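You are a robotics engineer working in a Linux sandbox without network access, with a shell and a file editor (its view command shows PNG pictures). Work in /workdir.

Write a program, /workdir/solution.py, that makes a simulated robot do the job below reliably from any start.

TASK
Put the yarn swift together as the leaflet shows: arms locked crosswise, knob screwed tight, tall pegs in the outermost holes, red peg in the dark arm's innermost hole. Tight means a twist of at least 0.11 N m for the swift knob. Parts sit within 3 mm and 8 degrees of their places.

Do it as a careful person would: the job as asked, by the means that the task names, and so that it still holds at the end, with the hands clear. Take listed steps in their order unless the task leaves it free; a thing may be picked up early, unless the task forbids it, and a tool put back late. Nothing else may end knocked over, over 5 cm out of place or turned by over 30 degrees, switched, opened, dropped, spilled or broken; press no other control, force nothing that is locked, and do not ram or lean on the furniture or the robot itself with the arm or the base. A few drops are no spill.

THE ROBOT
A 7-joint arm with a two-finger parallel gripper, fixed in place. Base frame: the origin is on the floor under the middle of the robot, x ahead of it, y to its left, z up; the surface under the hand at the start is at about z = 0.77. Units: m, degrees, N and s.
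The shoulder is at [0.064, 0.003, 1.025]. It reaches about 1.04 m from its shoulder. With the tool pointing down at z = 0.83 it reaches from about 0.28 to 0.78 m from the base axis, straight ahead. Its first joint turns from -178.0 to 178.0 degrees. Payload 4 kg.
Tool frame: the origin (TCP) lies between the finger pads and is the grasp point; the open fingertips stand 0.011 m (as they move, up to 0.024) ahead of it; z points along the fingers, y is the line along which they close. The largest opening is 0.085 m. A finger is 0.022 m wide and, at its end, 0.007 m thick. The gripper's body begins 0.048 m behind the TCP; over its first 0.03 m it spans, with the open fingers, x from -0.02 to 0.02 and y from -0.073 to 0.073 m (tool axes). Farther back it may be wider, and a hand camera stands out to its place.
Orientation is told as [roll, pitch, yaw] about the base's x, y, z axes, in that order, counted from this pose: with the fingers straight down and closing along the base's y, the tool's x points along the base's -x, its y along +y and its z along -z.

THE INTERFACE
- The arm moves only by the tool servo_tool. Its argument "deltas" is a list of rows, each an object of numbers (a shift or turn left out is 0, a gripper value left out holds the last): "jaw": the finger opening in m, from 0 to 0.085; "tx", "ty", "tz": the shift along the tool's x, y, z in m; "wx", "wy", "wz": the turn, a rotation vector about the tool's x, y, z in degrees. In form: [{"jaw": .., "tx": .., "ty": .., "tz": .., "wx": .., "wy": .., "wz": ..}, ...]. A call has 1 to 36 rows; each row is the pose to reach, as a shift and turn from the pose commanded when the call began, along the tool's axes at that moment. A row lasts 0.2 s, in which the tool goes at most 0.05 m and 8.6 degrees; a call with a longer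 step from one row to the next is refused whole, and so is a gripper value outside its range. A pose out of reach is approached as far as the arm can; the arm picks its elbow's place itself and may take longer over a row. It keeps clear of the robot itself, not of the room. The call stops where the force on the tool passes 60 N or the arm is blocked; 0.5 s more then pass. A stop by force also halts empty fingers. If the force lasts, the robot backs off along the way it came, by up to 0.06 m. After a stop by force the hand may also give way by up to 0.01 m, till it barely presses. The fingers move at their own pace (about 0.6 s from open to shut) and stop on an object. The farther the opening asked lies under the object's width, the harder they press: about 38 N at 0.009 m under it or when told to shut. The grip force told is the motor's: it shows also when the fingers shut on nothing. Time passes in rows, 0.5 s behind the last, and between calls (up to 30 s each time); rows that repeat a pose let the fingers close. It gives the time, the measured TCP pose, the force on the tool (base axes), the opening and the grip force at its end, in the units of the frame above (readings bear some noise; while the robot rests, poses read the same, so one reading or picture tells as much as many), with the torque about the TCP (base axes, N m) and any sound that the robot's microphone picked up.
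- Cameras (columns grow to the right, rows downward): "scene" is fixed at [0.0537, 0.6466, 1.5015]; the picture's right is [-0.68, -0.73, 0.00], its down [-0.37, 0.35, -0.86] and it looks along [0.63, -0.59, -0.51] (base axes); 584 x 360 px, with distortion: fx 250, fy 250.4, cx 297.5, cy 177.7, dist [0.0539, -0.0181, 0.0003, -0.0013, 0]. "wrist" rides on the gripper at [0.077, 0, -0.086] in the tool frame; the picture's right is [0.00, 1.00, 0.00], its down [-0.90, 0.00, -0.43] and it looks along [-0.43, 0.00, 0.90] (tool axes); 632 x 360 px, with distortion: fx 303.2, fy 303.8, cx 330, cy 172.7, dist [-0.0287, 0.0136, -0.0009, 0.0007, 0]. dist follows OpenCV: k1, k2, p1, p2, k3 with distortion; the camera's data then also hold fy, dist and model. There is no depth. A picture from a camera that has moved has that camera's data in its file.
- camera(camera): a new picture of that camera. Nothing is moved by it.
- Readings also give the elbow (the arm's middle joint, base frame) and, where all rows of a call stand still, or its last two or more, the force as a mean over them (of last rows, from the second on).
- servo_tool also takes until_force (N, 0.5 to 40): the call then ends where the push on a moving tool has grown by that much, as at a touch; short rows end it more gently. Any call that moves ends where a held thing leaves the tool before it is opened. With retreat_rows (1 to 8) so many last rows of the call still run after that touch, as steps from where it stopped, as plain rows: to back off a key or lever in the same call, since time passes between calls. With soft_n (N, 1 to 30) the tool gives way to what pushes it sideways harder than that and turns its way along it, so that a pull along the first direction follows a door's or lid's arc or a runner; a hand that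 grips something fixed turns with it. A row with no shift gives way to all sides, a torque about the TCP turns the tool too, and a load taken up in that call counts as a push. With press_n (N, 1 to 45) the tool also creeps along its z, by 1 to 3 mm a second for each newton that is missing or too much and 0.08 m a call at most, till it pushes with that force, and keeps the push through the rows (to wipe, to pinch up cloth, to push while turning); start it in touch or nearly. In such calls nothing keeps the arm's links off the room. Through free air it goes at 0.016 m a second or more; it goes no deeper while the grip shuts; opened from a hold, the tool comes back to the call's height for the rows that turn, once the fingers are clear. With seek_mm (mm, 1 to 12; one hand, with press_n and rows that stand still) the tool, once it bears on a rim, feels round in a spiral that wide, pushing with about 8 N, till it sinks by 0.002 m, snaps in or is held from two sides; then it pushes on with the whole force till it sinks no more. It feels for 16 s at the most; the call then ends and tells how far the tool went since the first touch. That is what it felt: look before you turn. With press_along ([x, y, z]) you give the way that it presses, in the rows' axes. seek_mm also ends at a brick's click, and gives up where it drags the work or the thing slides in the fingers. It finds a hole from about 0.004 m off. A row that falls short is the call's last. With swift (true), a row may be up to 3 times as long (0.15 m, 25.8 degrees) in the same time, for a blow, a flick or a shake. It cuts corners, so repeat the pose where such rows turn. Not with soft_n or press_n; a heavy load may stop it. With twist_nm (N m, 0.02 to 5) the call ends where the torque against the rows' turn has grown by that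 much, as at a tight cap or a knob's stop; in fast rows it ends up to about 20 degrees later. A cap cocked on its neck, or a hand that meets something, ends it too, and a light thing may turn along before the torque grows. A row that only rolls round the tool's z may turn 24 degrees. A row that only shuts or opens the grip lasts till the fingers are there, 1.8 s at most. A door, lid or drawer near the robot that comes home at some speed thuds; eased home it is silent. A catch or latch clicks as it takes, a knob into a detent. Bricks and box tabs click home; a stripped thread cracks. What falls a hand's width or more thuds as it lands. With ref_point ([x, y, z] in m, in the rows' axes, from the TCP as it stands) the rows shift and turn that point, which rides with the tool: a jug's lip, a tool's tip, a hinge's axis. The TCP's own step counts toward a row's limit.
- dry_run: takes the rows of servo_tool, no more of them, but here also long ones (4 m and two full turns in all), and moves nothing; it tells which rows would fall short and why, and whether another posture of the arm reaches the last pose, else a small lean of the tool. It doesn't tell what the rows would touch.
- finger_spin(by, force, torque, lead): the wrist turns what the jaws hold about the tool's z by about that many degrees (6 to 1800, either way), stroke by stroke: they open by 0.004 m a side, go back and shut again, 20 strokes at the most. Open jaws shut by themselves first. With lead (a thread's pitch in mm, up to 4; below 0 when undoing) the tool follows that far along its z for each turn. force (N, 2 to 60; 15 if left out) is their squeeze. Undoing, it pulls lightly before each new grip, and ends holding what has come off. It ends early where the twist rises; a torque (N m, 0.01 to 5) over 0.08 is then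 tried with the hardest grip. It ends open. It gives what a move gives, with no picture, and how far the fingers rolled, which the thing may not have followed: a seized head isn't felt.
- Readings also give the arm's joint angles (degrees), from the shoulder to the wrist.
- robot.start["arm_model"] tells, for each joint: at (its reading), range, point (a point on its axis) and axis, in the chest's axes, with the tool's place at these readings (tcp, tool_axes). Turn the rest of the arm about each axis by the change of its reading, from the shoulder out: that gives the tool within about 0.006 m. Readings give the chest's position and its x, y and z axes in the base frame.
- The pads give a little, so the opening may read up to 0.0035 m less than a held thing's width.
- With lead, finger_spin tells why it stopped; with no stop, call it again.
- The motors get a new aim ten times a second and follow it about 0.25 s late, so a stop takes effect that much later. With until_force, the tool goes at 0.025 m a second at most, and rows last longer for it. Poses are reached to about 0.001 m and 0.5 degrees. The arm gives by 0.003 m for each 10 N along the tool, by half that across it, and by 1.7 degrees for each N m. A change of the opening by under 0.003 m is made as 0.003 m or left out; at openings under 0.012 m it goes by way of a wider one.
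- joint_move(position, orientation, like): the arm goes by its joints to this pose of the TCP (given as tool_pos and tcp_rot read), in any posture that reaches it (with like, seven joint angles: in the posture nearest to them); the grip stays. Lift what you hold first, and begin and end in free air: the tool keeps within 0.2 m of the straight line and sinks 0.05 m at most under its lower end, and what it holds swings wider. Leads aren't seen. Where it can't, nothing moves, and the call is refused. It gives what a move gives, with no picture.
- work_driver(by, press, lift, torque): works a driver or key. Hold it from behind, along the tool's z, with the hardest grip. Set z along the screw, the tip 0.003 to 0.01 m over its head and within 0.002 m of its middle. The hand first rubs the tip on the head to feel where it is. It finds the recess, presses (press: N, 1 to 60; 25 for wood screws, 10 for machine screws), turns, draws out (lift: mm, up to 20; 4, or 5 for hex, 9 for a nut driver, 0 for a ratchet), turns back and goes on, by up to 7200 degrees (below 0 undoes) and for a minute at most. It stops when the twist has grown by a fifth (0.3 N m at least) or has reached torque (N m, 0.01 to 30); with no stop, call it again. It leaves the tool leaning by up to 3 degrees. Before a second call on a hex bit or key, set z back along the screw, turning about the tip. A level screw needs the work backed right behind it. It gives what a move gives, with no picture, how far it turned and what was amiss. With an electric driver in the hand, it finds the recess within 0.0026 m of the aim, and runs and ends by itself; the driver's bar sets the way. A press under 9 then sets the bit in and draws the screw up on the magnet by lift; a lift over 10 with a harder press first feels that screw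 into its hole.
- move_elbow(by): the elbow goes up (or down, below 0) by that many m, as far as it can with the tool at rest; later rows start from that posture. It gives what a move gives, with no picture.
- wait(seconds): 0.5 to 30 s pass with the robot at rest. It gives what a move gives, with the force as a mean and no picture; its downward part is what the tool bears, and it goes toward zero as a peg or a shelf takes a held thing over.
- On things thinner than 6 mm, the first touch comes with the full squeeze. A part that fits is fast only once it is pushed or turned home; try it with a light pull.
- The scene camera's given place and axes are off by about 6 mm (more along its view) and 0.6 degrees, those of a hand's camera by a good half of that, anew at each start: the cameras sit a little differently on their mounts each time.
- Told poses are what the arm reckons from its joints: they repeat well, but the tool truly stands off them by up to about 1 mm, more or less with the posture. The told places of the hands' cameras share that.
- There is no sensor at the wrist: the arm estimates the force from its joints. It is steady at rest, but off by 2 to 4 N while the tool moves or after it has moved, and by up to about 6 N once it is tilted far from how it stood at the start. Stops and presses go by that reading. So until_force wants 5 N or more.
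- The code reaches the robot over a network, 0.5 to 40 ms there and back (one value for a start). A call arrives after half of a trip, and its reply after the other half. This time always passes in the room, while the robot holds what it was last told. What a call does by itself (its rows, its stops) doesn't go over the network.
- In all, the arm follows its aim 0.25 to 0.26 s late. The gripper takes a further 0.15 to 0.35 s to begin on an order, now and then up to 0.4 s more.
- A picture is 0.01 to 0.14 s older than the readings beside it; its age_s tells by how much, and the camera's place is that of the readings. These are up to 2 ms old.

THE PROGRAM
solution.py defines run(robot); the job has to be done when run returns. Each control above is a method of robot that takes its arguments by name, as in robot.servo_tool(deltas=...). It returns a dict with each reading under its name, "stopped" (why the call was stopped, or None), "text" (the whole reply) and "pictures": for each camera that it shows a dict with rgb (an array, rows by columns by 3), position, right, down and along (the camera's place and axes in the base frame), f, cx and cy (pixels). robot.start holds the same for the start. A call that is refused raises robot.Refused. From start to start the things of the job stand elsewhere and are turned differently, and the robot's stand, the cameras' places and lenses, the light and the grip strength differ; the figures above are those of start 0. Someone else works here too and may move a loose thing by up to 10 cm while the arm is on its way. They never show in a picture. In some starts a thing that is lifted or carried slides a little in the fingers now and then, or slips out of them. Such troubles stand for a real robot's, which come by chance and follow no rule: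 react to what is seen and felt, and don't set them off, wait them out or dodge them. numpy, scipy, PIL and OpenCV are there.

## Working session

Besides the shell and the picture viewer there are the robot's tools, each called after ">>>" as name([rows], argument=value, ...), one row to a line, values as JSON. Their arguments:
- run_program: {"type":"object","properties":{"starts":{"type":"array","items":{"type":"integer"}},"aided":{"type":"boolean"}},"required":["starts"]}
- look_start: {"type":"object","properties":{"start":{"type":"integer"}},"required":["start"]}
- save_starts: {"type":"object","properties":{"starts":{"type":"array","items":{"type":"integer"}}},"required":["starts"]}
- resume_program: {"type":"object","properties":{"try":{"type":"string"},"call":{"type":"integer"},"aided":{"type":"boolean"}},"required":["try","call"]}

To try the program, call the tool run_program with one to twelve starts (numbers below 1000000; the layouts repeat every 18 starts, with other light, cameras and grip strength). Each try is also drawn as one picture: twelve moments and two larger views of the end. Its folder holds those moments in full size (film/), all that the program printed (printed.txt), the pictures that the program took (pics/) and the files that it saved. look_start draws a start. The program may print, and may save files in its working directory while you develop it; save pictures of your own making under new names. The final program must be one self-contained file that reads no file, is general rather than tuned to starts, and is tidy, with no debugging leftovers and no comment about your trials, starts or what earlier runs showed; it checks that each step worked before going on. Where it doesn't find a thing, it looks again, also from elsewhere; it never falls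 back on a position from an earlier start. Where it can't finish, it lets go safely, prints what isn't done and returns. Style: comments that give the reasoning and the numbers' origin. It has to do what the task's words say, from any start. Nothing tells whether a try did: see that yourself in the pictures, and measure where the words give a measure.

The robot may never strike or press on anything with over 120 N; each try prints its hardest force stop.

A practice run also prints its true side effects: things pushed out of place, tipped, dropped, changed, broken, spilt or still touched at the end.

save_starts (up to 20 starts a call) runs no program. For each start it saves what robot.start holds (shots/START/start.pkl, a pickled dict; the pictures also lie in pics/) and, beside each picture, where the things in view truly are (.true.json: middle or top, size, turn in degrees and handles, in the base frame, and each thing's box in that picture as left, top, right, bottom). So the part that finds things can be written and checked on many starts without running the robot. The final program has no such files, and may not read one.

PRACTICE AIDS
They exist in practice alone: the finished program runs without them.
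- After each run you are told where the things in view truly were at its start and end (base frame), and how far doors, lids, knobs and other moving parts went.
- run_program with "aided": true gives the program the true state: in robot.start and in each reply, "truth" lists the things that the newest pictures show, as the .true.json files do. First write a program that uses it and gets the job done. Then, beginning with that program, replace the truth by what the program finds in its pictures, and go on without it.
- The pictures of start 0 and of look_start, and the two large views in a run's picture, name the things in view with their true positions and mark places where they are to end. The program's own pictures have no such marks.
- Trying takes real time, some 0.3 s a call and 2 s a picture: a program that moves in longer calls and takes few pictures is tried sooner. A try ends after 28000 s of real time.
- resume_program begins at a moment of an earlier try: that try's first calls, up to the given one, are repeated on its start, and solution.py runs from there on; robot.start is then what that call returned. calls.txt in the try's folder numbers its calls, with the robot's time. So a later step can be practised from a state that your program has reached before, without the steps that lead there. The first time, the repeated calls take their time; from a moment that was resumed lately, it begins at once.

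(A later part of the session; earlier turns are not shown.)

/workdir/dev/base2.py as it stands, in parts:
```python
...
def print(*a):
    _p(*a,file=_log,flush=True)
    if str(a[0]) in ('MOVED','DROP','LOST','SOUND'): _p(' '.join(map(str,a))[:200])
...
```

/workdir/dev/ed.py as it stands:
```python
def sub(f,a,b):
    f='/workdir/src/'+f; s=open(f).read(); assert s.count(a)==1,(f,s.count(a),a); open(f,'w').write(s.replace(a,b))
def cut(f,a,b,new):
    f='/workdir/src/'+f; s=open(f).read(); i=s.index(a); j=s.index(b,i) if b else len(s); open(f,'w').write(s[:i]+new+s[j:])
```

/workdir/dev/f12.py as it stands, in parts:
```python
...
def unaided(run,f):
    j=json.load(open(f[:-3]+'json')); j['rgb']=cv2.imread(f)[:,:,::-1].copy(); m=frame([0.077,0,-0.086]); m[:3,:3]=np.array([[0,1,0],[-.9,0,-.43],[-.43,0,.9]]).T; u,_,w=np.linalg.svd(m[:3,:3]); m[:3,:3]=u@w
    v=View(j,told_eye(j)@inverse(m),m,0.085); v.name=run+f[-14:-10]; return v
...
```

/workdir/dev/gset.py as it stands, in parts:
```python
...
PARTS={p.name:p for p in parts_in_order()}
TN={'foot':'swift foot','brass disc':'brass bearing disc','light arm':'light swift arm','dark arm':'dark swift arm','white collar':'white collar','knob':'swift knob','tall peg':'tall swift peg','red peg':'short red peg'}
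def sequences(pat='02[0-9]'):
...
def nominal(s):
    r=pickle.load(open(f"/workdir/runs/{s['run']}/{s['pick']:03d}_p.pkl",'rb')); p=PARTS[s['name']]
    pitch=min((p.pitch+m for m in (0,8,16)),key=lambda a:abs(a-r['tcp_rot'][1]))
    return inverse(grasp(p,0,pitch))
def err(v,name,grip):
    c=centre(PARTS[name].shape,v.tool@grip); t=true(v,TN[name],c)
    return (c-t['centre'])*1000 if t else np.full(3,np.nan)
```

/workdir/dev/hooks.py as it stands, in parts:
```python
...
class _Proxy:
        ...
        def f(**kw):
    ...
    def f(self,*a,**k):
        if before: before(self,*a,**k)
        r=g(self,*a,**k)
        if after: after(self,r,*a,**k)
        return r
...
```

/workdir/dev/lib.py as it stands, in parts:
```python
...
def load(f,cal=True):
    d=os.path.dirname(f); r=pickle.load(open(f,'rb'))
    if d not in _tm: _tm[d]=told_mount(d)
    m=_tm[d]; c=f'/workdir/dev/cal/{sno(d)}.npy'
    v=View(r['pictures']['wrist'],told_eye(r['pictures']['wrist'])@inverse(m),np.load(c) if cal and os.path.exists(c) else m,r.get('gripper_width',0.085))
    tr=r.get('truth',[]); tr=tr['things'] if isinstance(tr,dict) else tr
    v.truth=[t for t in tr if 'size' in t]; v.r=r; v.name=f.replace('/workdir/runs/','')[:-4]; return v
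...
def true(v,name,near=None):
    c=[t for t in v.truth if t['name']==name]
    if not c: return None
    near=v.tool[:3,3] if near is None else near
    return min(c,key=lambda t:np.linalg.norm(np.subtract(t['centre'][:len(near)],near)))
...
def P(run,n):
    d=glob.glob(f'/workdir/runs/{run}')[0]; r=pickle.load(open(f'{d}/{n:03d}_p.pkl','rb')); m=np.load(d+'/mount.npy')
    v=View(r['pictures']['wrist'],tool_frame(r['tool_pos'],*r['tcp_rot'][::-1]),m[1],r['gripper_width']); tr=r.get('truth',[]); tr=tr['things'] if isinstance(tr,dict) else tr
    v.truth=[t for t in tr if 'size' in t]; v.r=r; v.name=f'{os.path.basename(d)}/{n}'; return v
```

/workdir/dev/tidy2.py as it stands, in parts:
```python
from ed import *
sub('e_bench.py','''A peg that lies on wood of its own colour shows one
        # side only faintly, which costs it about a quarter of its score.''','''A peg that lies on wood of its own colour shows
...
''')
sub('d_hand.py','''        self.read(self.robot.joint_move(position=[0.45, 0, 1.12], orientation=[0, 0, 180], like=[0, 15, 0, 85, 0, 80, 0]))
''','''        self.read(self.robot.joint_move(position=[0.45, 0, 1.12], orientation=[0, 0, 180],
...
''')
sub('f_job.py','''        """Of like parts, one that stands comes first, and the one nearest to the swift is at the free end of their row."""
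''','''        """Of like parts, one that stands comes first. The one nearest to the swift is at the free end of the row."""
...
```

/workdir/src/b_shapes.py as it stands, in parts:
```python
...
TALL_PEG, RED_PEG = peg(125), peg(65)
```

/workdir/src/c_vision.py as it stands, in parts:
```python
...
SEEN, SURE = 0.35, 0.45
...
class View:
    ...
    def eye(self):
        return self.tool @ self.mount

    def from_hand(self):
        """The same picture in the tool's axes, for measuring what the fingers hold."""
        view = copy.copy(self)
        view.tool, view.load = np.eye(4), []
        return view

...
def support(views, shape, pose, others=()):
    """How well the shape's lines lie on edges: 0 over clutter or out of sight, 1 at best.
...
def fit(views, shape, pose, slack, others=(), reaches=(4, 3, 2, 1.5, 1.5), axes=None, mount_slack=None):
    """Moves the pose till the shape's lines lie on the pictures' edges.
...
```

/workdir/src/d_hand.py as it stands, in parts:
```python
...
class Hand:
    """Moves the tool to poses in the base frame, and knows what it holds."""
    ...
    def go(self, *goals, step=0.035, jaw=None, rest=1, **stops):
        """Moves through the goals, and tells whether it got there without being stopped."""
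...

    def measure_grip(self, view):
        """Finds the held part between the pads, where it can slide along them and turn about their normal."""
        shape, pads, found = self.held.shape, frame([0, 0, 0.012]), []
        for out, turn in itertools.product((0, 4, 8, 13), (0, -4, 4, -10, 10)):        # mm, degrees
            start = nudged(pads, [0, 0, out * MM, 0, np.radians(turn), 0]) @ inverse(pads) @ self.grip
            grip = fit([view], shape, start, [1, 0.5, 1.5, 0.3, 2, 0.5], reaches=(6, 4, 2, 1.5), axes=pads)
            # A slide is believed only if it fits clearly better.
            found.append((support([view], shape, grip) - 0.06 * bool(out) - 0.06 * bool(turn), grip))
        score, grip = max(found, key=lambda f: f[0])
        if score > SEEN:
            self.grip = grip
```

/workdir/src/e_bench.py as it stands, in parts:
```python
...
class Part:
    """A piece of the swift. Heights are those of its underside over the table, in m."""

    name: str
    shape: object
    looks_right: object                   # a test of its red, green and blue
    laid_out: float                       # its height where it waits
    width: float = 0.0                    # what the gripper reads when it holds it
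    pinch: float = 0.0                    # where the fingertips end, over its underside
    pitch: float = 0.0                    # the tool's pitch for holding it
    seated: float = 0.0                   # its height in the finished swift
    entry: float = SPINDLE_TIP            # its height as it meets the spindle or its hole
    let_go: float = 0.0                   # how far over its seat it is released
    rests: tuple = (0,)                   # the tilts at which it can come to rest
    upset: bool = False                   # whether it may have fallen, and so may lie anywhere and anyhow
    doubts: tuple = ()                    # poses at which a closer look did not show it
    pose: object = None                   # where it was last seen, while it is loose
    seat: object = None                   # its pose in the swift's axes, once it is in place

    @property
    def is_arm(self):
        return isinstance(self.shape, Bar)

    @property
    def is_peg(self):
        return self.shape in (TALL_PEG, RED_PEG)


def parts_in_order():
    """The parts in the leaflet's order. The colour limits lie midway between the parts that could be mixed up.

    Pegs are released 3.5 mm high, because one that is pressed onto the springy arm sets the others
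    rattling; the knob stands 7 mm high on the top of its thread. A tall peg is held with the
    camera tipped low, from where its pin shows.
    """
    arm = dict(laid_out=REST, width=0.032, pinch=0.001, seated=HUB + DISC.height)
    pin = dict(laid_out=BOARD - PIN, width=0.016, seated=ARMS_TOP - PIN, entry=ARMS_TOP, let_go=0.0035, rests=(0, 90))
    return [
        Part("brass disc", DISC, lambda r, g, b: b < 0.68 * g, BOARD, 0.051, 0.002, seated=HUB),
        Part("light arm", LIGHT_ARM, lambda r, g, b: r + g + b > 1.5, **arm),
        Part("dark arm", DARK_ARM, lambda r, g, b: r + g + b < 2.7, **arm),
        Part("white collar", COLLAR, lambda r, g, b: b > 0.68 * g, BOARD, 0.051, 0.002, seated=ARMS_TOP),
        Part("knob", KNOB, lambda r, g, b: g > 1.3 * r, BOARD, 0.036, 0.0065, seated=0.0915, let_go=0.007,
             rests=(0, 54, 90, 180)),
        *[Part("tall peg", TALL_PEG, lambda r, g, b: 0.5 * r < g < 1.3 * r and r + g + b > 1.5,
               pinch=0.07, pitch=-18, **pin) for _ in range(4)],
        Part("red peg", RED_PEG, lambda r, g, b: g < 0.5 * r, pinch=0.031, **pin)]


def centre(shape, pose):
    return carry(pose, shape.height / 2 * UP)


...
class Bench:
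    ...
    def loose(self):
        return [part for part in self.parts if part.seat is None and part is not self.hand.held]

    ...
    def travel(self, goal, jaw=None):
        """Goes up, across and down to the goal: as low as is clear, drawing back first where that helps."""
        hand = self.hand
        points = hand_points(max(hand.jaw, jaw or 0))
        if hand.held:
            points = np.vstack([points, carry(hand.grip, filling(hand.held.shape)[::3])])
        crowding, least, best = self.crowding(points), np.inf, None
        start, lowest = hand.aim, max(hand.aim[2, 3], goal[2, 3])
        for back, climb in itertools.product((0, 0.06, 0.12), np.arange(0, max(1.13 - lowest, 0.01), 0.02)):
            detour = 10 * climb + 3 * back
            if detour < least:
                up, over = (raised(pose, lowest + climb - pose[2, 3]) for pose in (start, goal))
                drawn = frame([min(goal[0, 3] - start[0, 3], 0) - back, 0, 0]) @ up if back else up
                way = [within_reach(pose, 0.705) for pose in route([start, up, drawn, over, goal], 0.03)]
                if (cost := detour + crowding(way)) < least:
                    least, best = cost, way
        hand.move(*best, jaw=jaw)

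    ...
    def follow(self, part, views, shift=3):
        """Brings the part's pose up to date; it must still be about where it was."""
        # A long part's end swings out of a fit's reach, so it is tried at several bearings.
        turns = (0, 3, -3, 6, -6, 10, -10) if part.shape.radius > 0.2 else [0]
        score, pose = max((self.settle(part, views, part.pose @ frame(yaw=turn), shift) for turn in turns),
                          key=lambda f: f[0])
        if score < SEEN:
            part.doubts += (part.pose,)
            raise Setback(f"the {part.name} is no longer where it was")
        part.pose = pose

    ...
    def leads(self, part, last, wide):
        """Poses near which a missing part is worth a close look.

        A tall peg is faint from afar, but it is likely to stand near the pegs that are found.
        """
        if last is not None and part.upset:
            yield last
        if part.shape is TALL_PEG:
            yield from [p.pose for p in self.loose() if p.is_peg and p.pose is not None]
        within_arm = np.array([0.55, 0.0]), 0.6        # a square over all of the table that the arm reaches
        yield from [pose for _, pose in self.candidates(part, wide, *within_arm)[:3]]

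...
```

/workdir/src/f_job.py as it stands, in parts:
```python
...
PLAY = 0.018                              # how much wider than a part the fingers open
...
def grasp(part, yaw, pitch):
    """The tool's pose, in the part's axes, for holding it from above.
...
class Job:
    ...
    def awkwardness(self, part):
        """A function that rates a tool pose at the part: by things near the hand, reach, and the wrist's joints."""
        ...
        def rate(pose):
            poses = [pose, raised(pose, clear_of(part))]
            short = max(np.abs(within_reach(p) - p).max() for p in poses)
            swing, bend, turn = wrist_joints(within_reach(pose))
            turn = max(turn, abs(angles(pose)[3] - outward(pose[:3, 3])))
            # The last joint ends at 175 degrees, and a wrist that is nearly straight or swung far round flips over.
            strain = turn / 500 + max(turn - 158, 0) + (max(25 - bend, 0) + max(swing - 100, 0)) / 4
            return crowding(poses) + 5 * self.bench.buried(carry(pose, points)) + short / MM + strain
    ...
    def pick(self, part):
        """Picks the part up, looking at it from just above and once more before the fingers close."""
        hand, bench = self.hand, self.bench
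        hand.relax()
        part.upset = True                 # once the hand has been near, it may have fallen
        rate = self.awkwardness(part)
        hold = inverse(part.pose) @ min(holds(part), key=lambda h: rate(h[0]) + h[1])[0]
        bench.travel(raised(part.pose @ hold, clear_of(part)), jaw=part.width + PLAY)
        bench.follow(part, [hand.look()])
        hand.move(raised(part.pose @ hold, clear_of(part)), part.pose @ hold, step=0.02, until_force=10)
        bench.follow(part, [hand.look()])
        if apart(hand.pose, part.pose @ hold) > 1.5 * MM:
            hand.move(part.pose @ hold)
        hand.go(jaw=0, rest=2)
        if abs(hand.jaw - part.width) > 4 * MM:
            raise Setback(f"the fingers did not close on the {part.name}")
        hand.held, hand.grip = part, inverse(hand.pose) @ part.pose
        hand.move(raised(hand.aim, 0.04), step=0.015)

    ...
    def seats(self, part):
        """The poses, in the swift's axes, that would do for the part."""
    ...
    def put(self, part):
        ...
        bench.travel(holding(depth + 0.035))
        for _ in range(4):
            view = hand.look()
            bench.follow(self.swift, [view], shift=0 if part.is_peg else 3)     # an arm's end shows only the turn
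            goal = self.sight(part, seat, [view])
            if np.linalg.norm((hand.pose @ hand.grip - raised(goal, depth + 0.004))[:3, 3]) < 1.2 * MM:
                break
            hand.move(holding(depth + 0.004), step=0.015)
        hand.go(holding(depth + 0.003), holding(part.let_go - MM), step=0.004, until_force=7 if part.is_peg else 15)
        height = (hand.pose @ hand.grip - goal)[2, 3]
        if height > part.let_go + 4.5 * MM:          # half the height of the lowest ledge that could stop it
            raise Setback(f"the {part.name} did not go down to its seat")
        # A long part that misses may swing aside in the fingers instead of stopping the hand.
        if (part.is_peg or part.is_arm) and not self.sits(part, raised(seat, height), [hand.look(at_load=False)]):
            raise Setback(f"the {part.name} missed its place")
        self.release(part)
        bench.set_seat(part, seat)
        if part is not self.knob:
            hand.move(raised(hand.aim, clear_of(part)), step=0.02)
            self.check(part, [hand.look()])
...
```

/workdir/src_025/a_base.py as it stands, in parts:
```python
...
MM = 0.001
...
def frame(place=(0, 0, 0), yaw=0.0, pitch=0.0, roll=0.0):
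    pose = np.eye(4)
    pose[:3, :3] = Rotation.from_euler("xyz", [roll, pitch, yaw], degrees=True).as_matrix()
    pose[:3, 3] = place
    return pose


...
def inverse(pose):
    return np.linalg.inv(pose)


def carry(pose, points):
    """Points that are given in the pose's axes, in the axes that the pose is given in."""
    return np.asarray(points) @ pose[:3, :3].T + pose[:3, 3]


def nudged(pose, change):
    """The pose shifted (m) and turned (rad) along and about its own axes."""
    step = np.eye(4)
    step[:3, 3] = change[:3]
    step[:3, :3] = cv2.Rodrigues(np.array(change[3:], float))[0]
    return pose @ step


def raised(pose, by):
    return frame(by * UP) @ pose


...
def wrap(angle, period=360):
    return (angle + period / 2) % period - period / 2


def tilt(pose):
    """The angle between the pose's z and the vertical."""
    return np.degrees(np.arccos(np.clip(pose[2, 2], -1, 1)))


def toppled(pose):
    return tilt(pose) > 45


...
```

View /workdir/dev/v.png

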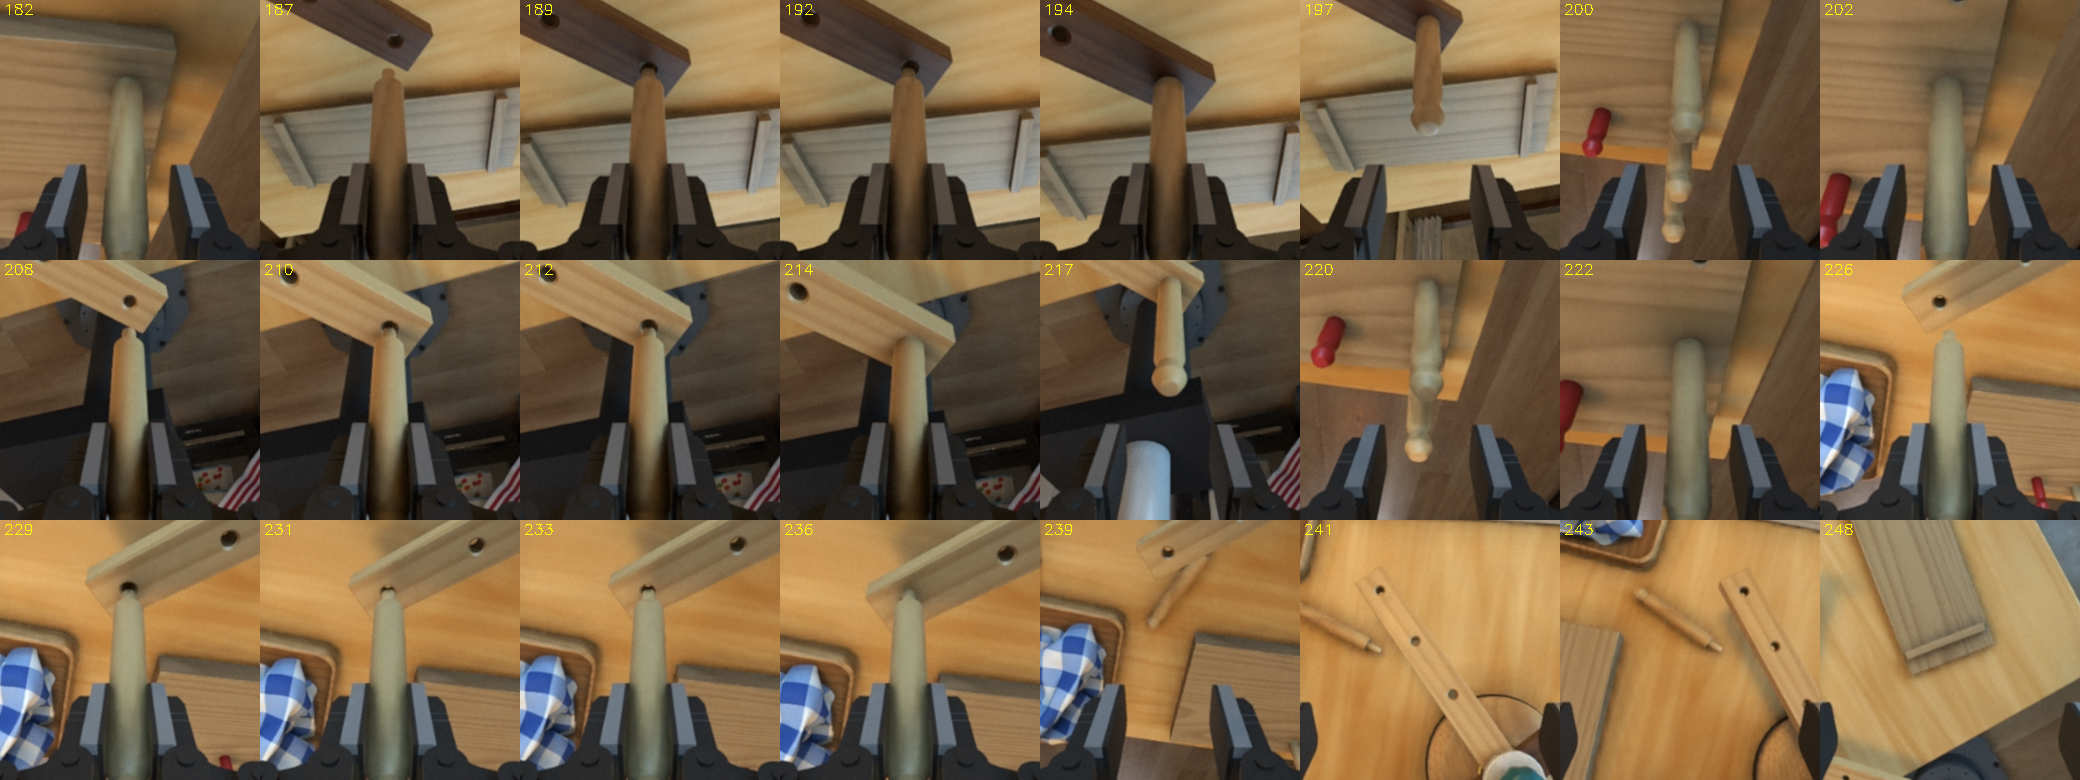

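```bash
cd /workdir/dev; cat > ed3.py <<'EOF'
from ed import *
cut('d_hand.py','    def measure_grip(self, view):',None,'''    def measure_grip(self, view):
        """Finds the held part between the pads, where it can slide down and turn about their normal."""
        shape, pads, down, found = self.held.shape, frame([0, 0, 0.012]), -self.pose[2, :3], []
        for out, turn in itertools.product(np.arange(-2.5, 13, 2.5), (0, -4, 4, -9, 9)):        # mm, degrees
            start = nudged(pads, [*down * out * MM, 0, np.radians(turn), 0]) @ inverse(pads) @ self.grip
            # A fit reaches only halfway to the next one, so that edges behind the part don't draw it away.
            grip = fit([view], shape, start, [1, 0.5, 1, 0.3, 1, 0.5], reaches=(3, 2, 1.5), axes=pads)
            # A change is believed only if it fits clearly better. A part slides sooner than it turns.
            found.append((support([view], shape, grip) - 0.03 * bool(out) - 0.08 * bool(turn), grip))
        score, grip = max(found, key=lambda f: f[0])
        if score > SEEN:
            self.grip = fit([view], shape, grip, [1, 0.5, 1, 0.3, 1, 0.5], reaches=(2, 1.5), axes=pads)

''')
sub('e_bench.py','lambda r, g, b: r + g + b > 1.5, **arm','lambda r, g, b: r + g + b > 2.1, **arm')
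sub('e_bench.py','lambda r, g, b: r + g + b < 2.7, **arm','lambda r, g, b: r + g + b < 2.1, **arm')
sub('e_bench.py','''        A tall peg is faint from afar, but it is likely to stand near the pegs that are found.
        """
        if last is not None and part.upset:
            yield last
        if part.shape is TALL_PEG:
            yield from [p.pose for p in self.loose() if p.is_peg and p.pose is not None]
''','''        From afar a tall peg is faint and glare bleaches an arm, but both are likely to be near their kind.
        """
        if last is not None and part.upset:
            yield last
        if part.shape is TALL_PEG or part.is_arm:
            kind = [p for p in self.loose() if (p.is_peg, p.is_arm) == (part.is_peg, part.is_arm)]
            yield from [p.pose for p in kind if p.pose is not None]
''')
sub('e_bench.py','''        if score < SEEN:
            part.doubts += (part.pose,)
''','''        if score < (SURE if toppled(pose) else SEEN):         # any batten looks a little like a lying peg
            part.doubts += (part.pose,)
''')
EOF
python ed3.py; cat > f14.py <<'EOF'
import sys
from gset import *
from f12 import unaided
pads=frame([0,0,0.012])
def moved(g,o,t): return nudged(pads,[*-g[:3,2]*o*MM,0,np.radians(t),0])@inverse(pads)@g
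def meas(name,g,v):
    h=Hand.__new__(Hand); h.held,h.grip,h.pose=PARTS[name],g,v.tool; h.measure_grip(v.from_hand()); return h.grip
def diff(a,b):
    d=carry(inverse(a),b[:3,3])*1000; return np.hypot(*d[:2]),abs(d[2]),tilt(inverse(a)@b)
half=int(sys.argv[1]); rng=np.random.default_rng(half); out=[]
for s in list(sequences())[half::2]:
    name=s['name']; g=nominal(s); vs=[P(s['run'],n) for n in s['pics']]; G=[]
    for v in vs: g=meas(name,g,v); G.append(g)
    E=np.array([err(v,name,g) for v,g in zip(vs,G)]); steps=np.array([diff(a,b) for a,b in zip([nominal(s)]+G,G)])
    tl=[(round(tilt(v.tool@g),1),(true(v,TN[name],centre(PARTS[name].shape,v.tool@g)) or {}).get('tilt')) for v,g in zip(vs,G)]
    if np.abs(E).max()>2 or steps[1:,0].max(initial=0)>1 or steps[0,0]>2.7 or any(b is not None and abs(wrap(a-b,180))>1.7 for a,b in tl): print(s['run'],name,s['pics'],'err',np.round(E,1).tolist(),'steps',np.round(steps,1).tolist(),tl,flush=True)
    o=rng.uniform(2,10); t=o*0.7*rng.choice([-1,1]) if 'arm' in name else rng.normal()
    S=moved(G[0],o,t)@inverse(G[0]); g=inverse(S)@G[0]
    for v in vs[:2]: g=meas(name,g,v)
    out.append((name,diff(G[:2][-1],g)))
pickle.dump(out,open(f'syn{half}.pkl','wb'))
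EOF
export OMP_NUM_THREADS=1 OPENBLAS_NUM_THREADS=1; time (python f14.py 0 & python f14.py 1; wait); python - <<'EOF'
import pickle,numpy as np
R=pickle.load(open('syn0.pkl','rb'))+pickle.load(open('syn1.pkl','rb'))
for n in sorted({r[0] for r in R}):
    e=np.array([r[1] for r in R if r[0]==n]); print(n,len(e),'lat>1.5',(e[:,0]>1.5).sum(),'max',np.round(e.max(0),1))
EOF
```

```text
020_start11 tall peg [70, 71] err [[-0.4, -0.8, 0.3], [0.2, -0.6, 0.8]] steps [[2.8, 2.3, 0.5], [0.1, 0.2, 0.3]] [(np.float64(0.3), 0), (np.float64(0.8), 1)]
020_start11 tall peg [89, 90, 91] err [[1.2, -0.1, 0.3], [2.0, 1.2, 1.2], [1.7, 0.9, 0.9]] steps [[0.1, 0.5, 0.6], [0.2, 1.4, 0.5], [0.1, 0.2, 0.3]] [(np.float64(0.9), 0), (np.float64(1.8), 1), (np.float64(2.7), 1)]
020_start4 tall peg [68, 69] err [[0.8, 0.1, 0.3], [2.2, 0.6, 1.3]] steps [[0.4, 0.2, 0.4], [0.1, 0.3, 0.4]] [(np.float64(0.7), 1), (np.float64(1.2), 0)]
020_start6 tall peg [61, 62] err [[-0.3, -0.5, 0.2], [0.7, -0.2, -0.0]] steps [[2.9, 0.6, 1.1], [0.2, 0.3, 0.7]] [(np.float64(0.8), 0), (np.float64(0.6), 1)]
021_start12 tall peg [70, 71] err [[1.0, 0.4, 0.4], [2.3, -0.2, 0.8]] steps [[0.6, 1.1, 0.5], [0.3, 0.6, 0.3]] [(np.float64(1.0), 1), (np.float64(0.2), 0)]
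021_start13 knob [47, 48] err [[-0.2, -1.5, -0.5], [0.7, -0.9, -0.5]] steps [[0.7, 8.6, 0.5], [0.7, 0.6, 0.2]] [(np.float64(0.6), 3), (np.float64(0.4), 3)]
021_start13 tall peg [58, 59, 60] err [[1.3, -0.8, 1.0], [2.4, -0.8, 0.9], [2.8, -0.2, 0.6]] steps [[0.5, 0.4, 0.3], [0.4, 0.3, 0.2], [0.1, 0.4, 0.5]] [(np.float64(0.0), 0), (np.float64(0.3), 0), (np.float64(1.3), 0)]
021_start13 tall peg [71, 72] err [[1.3, 0.8, 0.7], [2.1, 0.9, 0.9]] steps [[0.4, 0.6, 0.2], [0.1, 0.1, 0.3]] [(np.float64(0.2), 0), (np.float64(0.6), 0)]
021_start14 tall peg [52, 53] err [[0.1, -0.1, 0.7], [-0.0, -0.6, 0.3]] steps [[3.2, 0.7, 1.3], [0.2, 0.1, 0.1]] [(np.float64(1.3), 1), (np.float64(0.2), 0)]
021_start20 tall peg [58, 59] err [[0.1, 0.6, 0.0], [1.6, 0.4, 0.4]] steps [[2.8, 0.0, 0.7], [0.0, 0.3, 0.6]] [(np.float64(0.7), 1), (np.float64(0.6), 0)]
024_start27 tall peg [96, 97] err [[-0.0, 0.1, 0.4], [0.0, 0.7, 0.0]] steps [[2.7, 0.4, 1.2], [0.2, 0.1, 0.1]] [(np.float64(0.8), 0), (np.float64(0.2), 0)]
025_start3 tall peg [70, 71] err [[-0.5, -1.0, 0.4], [-0.3, -2.3, 0.9]] steps [[1.0, 0.9, 0.5], [0.4, 0.1, 0.1]] [(np.float64(0.5), 0), (np.float64(0.2), 0)]
025_start3 tall peg [64, 65] err [[-1.0, -0.2, -1.3], [-0.4, -0.5, 1.2]] steps [[0.8, 2.1, 0.1], [1.3, 2.1, 0.5]] [(np.float64(0.3), 0), (np.float64(0.4), 0)]
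027_start31 tall peg [83, 84, 85, 86] err [[-0.1, 0.6, 0.6], [1.7, 0.8, -0.1], [3.0, 0.8, 0.4], [3.4, 0.4, 0.7]] steps [[1.6, 0.3, 0.2], [0.8, 0.4, 0.3], [0.3, 0.5, 0.7], [0.3, 0.5, 1.0]] [(np.float64(0.0), 0), (np.float64(0.4), 0), (np.float64(4.7), 4), (np.float64(8.9), 7)]
027_start31 tall peg [61, 62, 63, 64] err [[0.2, 0.7, -0.3], [2.3, 0.9, -0.3], [1.9, 0.4, 0.0], [1.8, 0.4, 0.4]] steps [[2.1, 0.5, 0.5], [6.2, 0.1, 3.7], [5.5, 0.8, 4.4], [0.3, 0.4, 0.9]] [(np.float64(0.7), 0), (np.float64(3.5), 1), (np.float64(4.4), 4), (np.float64(8.9), 8)]
027_start31 tall peg [105, 106, 107, 108] err [[0.9, 0.3, 0.3], [2.9, 0.3, 0.7], [3.4, 0.1, 0.7], [4.3, 0.2, 1.7]] steps [[0.3, 0.1, 0.4], [0.7, 0.5, 0.5], [0.1, 0.6, 1.0], [0.1, 0.4, 0.5]] [(np.float64(0.5), 0), (np.float64(0.3), 0), (np.float64(4.9), 3), (np.float64(8.5), 6)]
brass disc 35 lat>1.5 0 max [0.  0.  0.1]
dark arm 34 lat>1.5 0 max [0.7 0.6 3. ]
knob 29 lat>1.5 0 max [1.1 1.  1.3]
light arm 34 lat>1.5 0 max [0.4 0.8 0.7]
red peg 25 lat>1.5 0 max [0.5 0.9 0.8]
tall peg 120 lat>1.5 1 max [5.  1.5 5. ]
white collar 33 lat>1.5 0 max [0.  0.1 0.2]
real	2m56.120s
user	5m44.536s
sys	0m0.847s
```

```bash
cd /workdir/dev; cat > ed4.py <<'EOF'
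from ed import *
cut('d_hand.py','    def measure_grip(self, view):',None,'''    def measure_grip(self, view):
        """Finds the held part between the pads, where it can slide down and turn about their normal.

        Only an arm, whose weight hangs beside the pads, turns by itself. The other parts are taken
        to turn only once they have snagged, because the rim of a hole can pass for a peg's tip.
        """
        shape, pads, down, found = self.held.shape, frame([0, 0, 0.012]), -self.pose[2, :3], []
        turns = (0, -4, 4, -9, 9) if self.held.is_arm or self.held.snags else [0]
        slack = [1, 0.5, 1, 0.3, 1, 0.5]
        for out, turn in itertools.product(np.arange(-7.5, 13, 2.5), turns):        # mm, degrees
            start = nudged(pads, [*down * out * MM, 0, np.radians(turn), 0]) @ inverse(pads) @ self.grip
            # A fit reaches only about as far as the next one, so that edges behind the part don't draw it away.
            grip = fit([view], shape, start, slack, reaches=(3, 2, 1.5), axes=pads)
            # A change is believed only if it fits clearly better.
            found.append((support([view], shape, grip) - 0.04 * bool(out) - 0.08 * bool(turn), grip))
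        score, grip = max(found, key=lambda f: f[0])
        if score > SEEN:
            self.grip = fit([view], shape, grip, slack, reaches=(2, 1.5), axes=pads)

''')
sub('e_bench.py','''    pose: object = None                   # where''','''    snags: tuple = ()                     # tool poses at which something went wrong while it was held
    pose: object = None                   # where''')
sub('f_job.py','''        rate = self.awkwardness(part)
        seat = min(self.seats(part), key=lambda seat: rate(self.swift.pose @ seat @ inverse(hand.grip)))
        goal, depth = self.swift.pose @ seat, part.entry - part.seated

        def holding(height):
            return raised(goal, height) @ inverse(hand.grip)
''','''        rate = self.awkwardness(part)

        def cost(seat):
            # After a miss the hand is turned by 25 degrees or more, so that the pictures differ.
            tool = self.swift.pose @ seat @ inverse(hand.grip)
            return rate(tool) + sum(np.abs(tool - snag).max() < 0.4 for snag in part.snags)

        def holding(height):
            return raised(goal, height) @ inverse(hand.grip)

        seat = min(self.seats(part), key=cost)
        goal, depth = self.swift.pose @ seat, part.entry - part.seated
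''')
sub('f_job.py','''        hand.go(holding(depth + 0.003), holding(part.let_go - MM), step=0.004, until_force=7 if part.is_peg else 15)
        height = (hand.pose @ hand.grip - goal)[2, 3]
        if height > part.let_go + 4.5 * MM:          # half the height of the lowest ledge that could stop it
''','''        free = hand.go(holding(depth + 0.003), holding(part.let_go - MM), step=0.004,
                       until_force=7 if part.is_peg else 15)
        height = (hand.pose @ hand.grip - goal)[2, 3]
        # 4.5 mm is half the lowest ledge that could stop a part. Under a peg that misses, the arm's
        # end dips by more than that, so there any push at all means a miss.
        if height > part.let_go + 4.5 * MM or (part.is_peg and not free):
''')
sub('f_job.py','''        hand = self.hand
        if not hand.held:
            hand.go(jaw=min(hand.jaw + PLAY, 0.085), rest=2)
''','''        hand = self.hand
        if hand.held:
            hand.held.snags += (hand.pose,)
        else:
            hand.go(jaw=min(hand.jaw + PLAY, 0.085), rest=2)
''')
EOF
python ed4.py; sed -i "s/for s in list(sequences())\[half::2\]:/for s in [s for s in sequences() if 'arm' not in s['name']][half::2]:/; s/np.abs(E).max()>2 or/np.abs(E[:2]).max()>2.5 or steps[1:,1].max(initial=0)>1.8 or/; s/steps\[0,0\]>2.7/steps[0,0]>3.3 or steps[0,1]>2.5/" f14.py
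export OMP_NUM_THREADS=1 OPENBLAS_NUM_THREADS=1; time (python f14.py 0 & python f14.py 1; wait) | sed 's/np.float64//g'; python - <<'EOF'
import pickle,numpy as np
R=pickle.load(open('syn0.pkl','rb'))+pickle.load(open('syn1.pkl','rb'))
for n in sorted({r[0] for r in R}):
    e=np.array([r[1] for r in R if r[0]==n]); print(n,len(e),'lat>1.5',(e[:,0]>1.5).sum(),'max',np.round(e.max(0),1))
EOF
cat > f15.py <<'EOF'
from f12 import *
from gset import *
def meas(name,g,v):
    h=Hand.__new__(Hand); h.held,h.grip,h.pose=PARTS[name],g,v.tool; h.measure_grip(v.from_hand()); return h.grip
m=np.load('/workdir/runs/027_start39/mount.npy'); g=inverse(grasp(PARTS['tall peg'],0,-18))
for n in (226,229,231,233):
    v=unaided('39',f'/workdir/runs/026_start39/pics/{n}_wrist.png'); v.tool=v.eye@inverse(m[0]); v.mount=m[1]; v.jaw=0.0158
    g=meas('tall peg',g,v); print(n,g[:3,3]*1000,round(support([v.from_hand()],TALL_PEG,g),2))
EOF
python f15.py
```

```text
020_start11 tall peg [89, 90, 91] err [[1.2, -0.1, 0.3], [2.0, 1.2, 1.2], [1.7, 0.9, 0.9]] steps [[0.1, 0.5, 0.6], [0.2, 1.4, 0.5], [0.1, 0.2, 0.3]] [((0.9), 0), ((1.8), 1), ((2.7), 1)]
021_start13 knob [47, 48] err [[-0.2, -1.5, -0.5], [0.7, -0.9, -0.5]] steps [[0.7, 8.6, 0.5], [0.7, 0.6, 0.2]] [((0.6), 3), ((0.4), 3)]
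021_start22 brass disc [25, 26, 27] err [[-1.2, 0.4, 0.8], [-0.3, 0.3, 0.1], [-1.0, 0.7, 0.5]] steps [[0.2, 0.5, 0.1], [0.3, 3.4, 0.6], [0.1, 0.1, 0.1]] [((0.2), 0), ((0.4), 0), ((1.8), 2)]
025_start22 brass disc [28, 29, 30] err [[-0.3, 0.3, 0.7], [-0.5, 0.8, -0.0], [-0.8, 0.7, 0.6]] steps [[0.9, 3.6, 0.3], [0.0, 0.0, 0.0], [0.0, 0.0, 0.0]] [((0.3), 0), ((0.4), 1), ((0.3), 0)]
027_start31 tall peg [83, 84, 85, 86] err [[-0.1, 0.6, 0.6], [1.7, 0.8, -0.1], [3.0, 0.8, 0.4], [3.4, 0.4, 0.7]] steps [[1.6, 0.3, 0.2], [0.8, 0.4, 0.3], [0.3, 0.5, 0.7], [0.3, 0.5, 1.0]] [((0.0), 0), ((0.4), 0), ((4.7), 4), ((8.9), 7)]
027_start31 tall peg [105, 106, 107, 108] err [[0.9, 0.3, 0.3], [2.9, 0.3, 0.7], [3.4, 0.1, 0.7], [4.3, 0.2, 1.7]] steps [[0.3, 0.1, 0.4], [0.7, 0.5, 0.5], [0.1, 0.6, 1.0], [0.1, 0.4, 0.5]] [((0.5), 0), ((0.3), 0), ((4.9), 3), ((8.5), 6)]
brass disc 35 lat>1.5 0 max [0.  0.  0.1]
knob 29 lat>1.5 0 max [1.  1.  1.1]
red peg 25 lat>1.5 0 max [0.6 1.6 1. ]
tall peg 120 lat>1.5 7 max [6.  7.4 3.6]
white collar 33 lat>1.5 0 max [0.1 0.1 0.2]
226 [27.09 -0.05 95.64] 0.51
229 [27.51  0.02 95.31] 0.46
231 [27.35  0.02 95.33] 0.48
233 [28.07  0.04 91.38] 0.5
real	0m47.620s
user	1m33.399s
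sys	0m0.637s
```

```bash
cd /workdir; ls; ls dev src runs | head -150; cat dev/build.sh; wc -l src/*.py
```

```text
__pycache__
dev
pics
runs
shots
solution.py
src
src_021
src_025
start0
dev:
base.py
base2.py
build.sh
bundle.py
c1.py
c10.py
c11.py
c12.py
c13.py
c14.py
c15.py
c16.py
c17.py
c18.py
c2.py
c3.py
c4.py
c5.py
c6.py
c7.py
c8.py
c9.py
cal
cal0.npy
cal1.npy
col.pkl
collect.py
d1.py
d2.py
d3.py
d4.py
drops.py
e1.py
e10.py
e11.py
e2.py
e3.py
e4.py
e5.py
e6.py
e7.py
e8.py
e9.py
ed.py
ed3.py
ed4.py
expA.py
f1.py
f10.py
f11.py
f12.py
f13.py
f14.py
f15.py
f2.py
f3.py
f4.py
f5.py
f6.py
f7.py
f8.py
f9.py
grip0.pkl
grip1.pkl
gset.py
hooks.py
lib.py
ls.py
lying.pkl
m_scene0.png
m_scene1.png
m_wrist0.png
m_wrist1.png
mont.py
pm0.pkl
pm1.pkl
show.py
sol_026.py
stat.py
syn0.pkl
syn1.pkl
t1.py
t2.py
t3.py
tidy1.py
tidy2.py
tr.py
v.png
v2.png
vis0.py
x_drop.py
x_inj.py

runs:
002_start1
003_start0
004_start0
005_start0
006_start0
007_start0
008_start0
009_start0
010_start1
010_start2
010_start3
011_start0
011_start1
011_start4
011_start5
011_start6
011_start7
011_start8
011_start9
012_start10
012_start11
012_start12
012_start13
012_start14
012_start15
012_start16
012_start17
013_start16
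014_start16
015_start16
016_start0
016_start1
017_start0
017_start1
018_start0
018_start1
019_start0
019_start1
019_start2
019_start3
020_start10
020_start11
020_start4
020_start5
020_start6
020_start7
020_start8
020_start9
021_start12
021_start13
021_start14
021_start15
021_start16
021_start17
021_start18
#!/bin/bash
cd /workdir; cat src/[a-z]_*.py > solution.py
[ "$1" = dev ] && cat dev/hooks.py >> solution.py
[ -n "$2" ] && cat $2 >> solution.py
python -m py_compile solution.py && wc -l solution.py
   94 src/a_base.py
  151 src/b_shapes.py
  282 src/c_vision.py
  175 src/d_hand.py
  304 src/e_bench.py
  348 src/f_job.py
 1354 total
```

```bash
cd /workdir; cat src/a_base.py src/b_shapes.py
```

```text
"""Puts the yarn swift together in the leaflet's order.

Onto the foot's spindle go the brass disc, the light arm, the dark arm across it, the white collar
and the knob, which is screwed tight. Then the four tall pegs go into the outermost holes, and the
red peg into an innermost hole of the dark arm.

Things are found by fitting their outlines to the hand camera's pictures. A held part and its seat
are measured in one picture, so the errors of the arm and the camera largely cancel. Each step is
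checked; one that fails raises Setback, and the work goes on from a fresh look at the table.

Lengths are in m and angles in degrees, unless a comment says otherwise.
"""

import collections
import contextlib
import copy
import dataclasses
import functools
import itertools

import cv2
import numpy as np
from scipy.ndimage import maximum_filter
from scipy.signal import fftconvolve
from scipy.spatial import cKDTree
from scipy.spatial.transform import Rotation

MM = 0.001
TABLE = 0.77                              # height of the work surface, as given
UP = np.array([0.0, 0.0, 1.0])


# ---------------------------------------------------------------- poses (4 x 4 matrices)

def frame(place=(0, 0, 0), yaw=0.0, pitch=0.0, roll=0.0):
    pose = np.eye(4)
    pose[:3, :3] = Rotation.from_euler("xyz", [roll, pitch, yaw], degrees=True).as_matrix()
    pose[:3, 3] = place
    return pose


def tool_frame(place, yaw, pitch, roll=0.0):
    """The tool's pose from the robot's angles, which count from fingers straight down."""
    return frame(place, yaw, pitch, roll) @ np.diag([-1.0, 1.0, -1.0, 1.0])


def inverse(pose):
    return np.linalg.inv(pose)


def carry(pose, points):
    """Points that are given in the pose's axes, in the axes that the pose is given in."""
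    return np.asarray(points) @ pose[:3, :3].T + pose[:3, 3]


def nudged(pose, change):
    """The pose shifted (m) and turned (rad) along and about its own axes."""
    step = np.eye(4)
    step[:3, 3] = change[:3]
    step[:3, :3] = cv2.Rodrigues(np.array(change[3:], float))[0]
    return pose @ step


def raised(pose, by):
    return frame(by * UP) @ pose


def unit(angle):
    """The level unit vector at that bearing."""
    return np.array([np.cos(np.radians(angle)), np.sin(np.radians(angle))])


def bearing(vector):
    return np.degrees(np.arctan2(vector[1], vector[0]))


def wrap(angle, period=360):
    return (angle + period / 2) % period - period / 2


def tilt(pose):
    """The angle between the pose's z and the vertical."""
    return np.degrees(np.arccos(np.clip(pose[2, 2], -1, 1)))


def toppled(pose):
    return tilt(pose) > 45


def apart(a, b):
    """Level distance between two poses."""
    return np.linalg.norm(a[:2, 3] - b[:2, 3])


# ---------------------------------------------------------------- shapes

def line(a, b, spacing):
    """Points along a straight edge, and its direction at each."""
    run = np.subtract(b, a)
    count = max(1, int(np.linalg.norm(run) / spacing))
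    return a + (np.arange(count)[:, None] + 0.5) / count * run, np.tile(run / np.linalg.norm(run), (count, 1))


def ring(x, r, z, a=np.arange(20) * np.pi / 10):
    """Points at the angles a (rad) on a level circle round (x, 0, z), and its direction at each."""
    return np.c_[x + r * np.cos(a), r * np.sin(a), z + 0 * a], np.c_[-np.sin(a), np.cos(a), 0 * a]


class Turned:
    """A body of revolution about z, given by its section as (radius, height) in mm.

    The section runs from the underside outward, up, and inward again. A corner with a third
    number shows as a line even where it is no silhouette, in views up to that steep (degrees).
    """

    AXIS, SPACING = 2, 1.5 * MM

    def __init__(self, section):
        self.corners = np.array([c[:2] for c in section], float) * MM
        self.creases = np.radians([sum(c[2:]) for c in section])
        self.radius, self.height = self.corners.max(axis=0)
        # The section as a bitmap of 0.2 mm cells, a little shrunk so that it doesn't hide its own skin.
        cells = np.zeros((int(self.height / 2e-4) + 12, int(self.radius / 2e-4) + 12), np.uint8)
        outline = np.round(self.corners / 2e-4 + [0, 4]).astype(np.int32)
        self.cells = cv2.erode(cv2.fillPoly(cells, [outline], 1), np.ones((5, 5), np.uint8)) > 0

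    def contains(self, points):
        col = np.minimum(np.hypot(points[..., 0], points[..., 1]) / 2e-4, self.cells.shape[1] - 1)
        row = np.clip(points[..., 2] / 2e-4 + 4.5, 0, self.cells.shape[0] - 1)
        return self.cells[row.astype(int), col.astype(int)]

    def depth(self, lean):
        """How far the lowest point lies under the origin at that tilt."""
        return np.max(self.corners @ unit(lean - 90))

    def lines(self, eye):
        """Points and directions of the creases and of the silhouette as seen from eye."""
        away, toward = np.hypot(eye[0], eye[1]), np.arctan2(eye[1], eye[0])
        run = np.roll(self.corners, -1, axis=0) - self.corners
        pieces = []
        for k, ((r, h), (dr, dh)) in enumerate(zip(self.corners, run)):
            if r == 0:
                continue
            count = int(np.clip(2 * np.pi * r / self.SPACING, 20, 120))
            a = np.arange(count) * 2 * np.pi / count
            facing = [up * (away * np.cos(a - toward) - r) > out * (eye[2] - h) for out, up in (run[k - 1], run[k])]
            crease = np.arctan2(abs(eye[2] - h), away) <= self.creases[k]
            pieces.append(ring(0, r, h, a[facing[0] | facing[1] if crease else facing[0] ^ facing[1]]))
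            if dh > 0 and abs(cone := r + dr / dh * (eye[2] - h)) < away:
                for side in toward + np.arccos(cone / away) * np.array([-1, 1]):
                    out = np.array([np.cos(side), np.sin(side), 0])
                    pieces.append(line(r * out + h * UP, (r + dr) * out + (h + dh) * UP, self.SPACING))
        return [np.vstack(column) for column in zip(*pieces)]


class Bar:
    """An arm of the swift: x runs along it, and the origin lies under its middle."""

    AXIS = 0
    radius, HALF_WIDTH, height = 230 * MM, 16 * MM, 18 * MM
    HOLES = np.array([-210, -150, -90, 90, 150, 210]) * MM
    HOLE, BORE, NOTCH, BEVEL = 4.1 * MM, 5.5 * MM, 16.3 * MM, 1.5 * MM     # radii, half length, depth

    def __init__(self, notch_up):
        end, half, top = self.radius, self.HALF_WIDTH, self.height
        self.waist = (0, top / 2) if notch_up else (top / 2, top)    # what the notch leaves of the height
        pieces = []
        for side in (-1, 1):
            for z, waist in zip((0, top), self.waist):
                pieces += [line((side * end, -half, z), (side * end, half, z), 2 * MM),
                           line((-self.NOTCH, side * half, waist), (self.NOTCH, side * half, waist), 4 * MM)]
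                pieces += [line((side * self.NOTCH, y, z), (side * end, y, z), 4 * MM) for y in (-half, half)]
            if notch_up:
                for x, z in ((self.NOTCH, top / 2), (self.NOTCH, top - self.BEVEL), (self.NOTCH + self.BEVEL, top)):
                    pieces.append(line((side * x, -half, z), (side * x, half, z), 3 * MM))
        pieces += [ring(x, self.HOLE, z) for x in self.HOLES for z in (1 * MM, top - 1 * MM)]
        pieces += [ring(0, self.BORE + self.BEVEL, self.waist[1]), ring(0, self.BORE, self.waist[1] - self.BEVEL),
                   ring(0, self.BORE, self.waist[0] + self.BEVEL)]
        self.points, self.directions = map(np.vstack, zip(*pieces))

    def contains(self, points):
        x, y, z = np.abs(points[..., 0]), np.abs(points[..., 1]), points[..., 2]
        skin = 0.3 * MM
        low, high = (np.where(x < self.NOTCH + self.BEVEL, w, full) for w, full in zip(self.waist, (0, self.height)))
        solid = (x < self.radius - skin) & (y < self.HALF_WIDTH - skin) & (z > low + skin) & (z < high - skin)
        mouth = skin + np.maximum(z - high + self.BEVEL, 0)
        in_hole = (x > 0.06) & (np.hypot(wrap(x - 0.09, 0.06), y) < self.HOLE + mouth)
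        return solid & ~in_hole & (np.hypot(x, y) > self.BORE + mouth)

    def lines(self, eye):
        return self.points, self.directions


class Stack:
    """Several (shape, pose) members that move as one, upright about z."""

    AXIS = 2

    def __init__(self, members):
        self.members = members
        self.radius = max(shape.radius for shape, _ in members)
        self.height = max(pose[2, 3] + shape.height for shape, pose in members)

    def lines(self, eye):
        pieces = [(pose, *shape.lines(carry(inverse(pose), eye))) for shape, pose in self.members]
        return (np.vstack([carry(pose, points) for pose, points, _ in pieces]),
                np.vstack([directions @ pose[:3, :3].T for pose, _, directions in pieces]))


def solids(bodies):
    """The (shape, pose) bodies with each stack taken apart."""
    return [(member, pose @ place) for shape, pose in bodies
            for member, place in getattr(shape, "members", [(shape, np.eye(4))])]


@functools.cache
def filling(shape):
    """Points about 6 mm apart that fill the shape, for judging clearance."""
    level = np.arange(0, shape.radius, 6 * MM)
    level = np.r_[-level[:0:-1], level]
    heights = np.linspace(MM, shape.height - MM, int(shape.height / (6 * MM)) + 1)
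    grid = np.stack(np.meshgrid(level, level, heights), axis=-1).reshape(-1, 3)
    return grid[shape.contains(grid)]


def washer(height):
    return Turned([(5.3, 1), (6.3, 0), (24.8, 0), (25.7, 1), (25.8, height - 1, 90), (24.9, height, 90),
                   (6.3, height, 90), (5.3, height - 1, 90)])


def peg(length):
    return Turned([(0, 0), (2.4, 0), (3.9, 3.5), (3.9, 17), (7.9, 17, 90), (7.9, length - 22), (6.1, length - 16, 20),
                   (8.1, length - 7, 20), (5, length, 90), (0, length)])


# The parts' measures, taken from close pictures of the hand camera.
FOOT = Turned([(0, 0), (76.1, 0), (76.7, 11), (74, 12, 90), (73.8, 18), (73, 21.3), (60, 26), (34, 28), (27, 42),
               (27.3, 50, 90), (4.9, 50, 90), (4.9, 91.5), (4, 92), (4, 103.5), (3.3, 105.5), (0, 105.5)])
KNOB = Turned([(4, 6), (4, 0, 90), (10.5, 0, 90), (10.5, 6.5), (11.3, 6.5), (17.4, 11.5), (18, 22), (14.8, 29.7, 90),
               (8, 31), (0, 31), (0, 6)])
DISC, COLLAR = washer(12), washer(10)
LIGHT_ARM, DARK_ARM = Bar(notch_up=True), Bar(notch_up=False)
TALL_PEG, RED_PEG = peg(125), peg(65)
```

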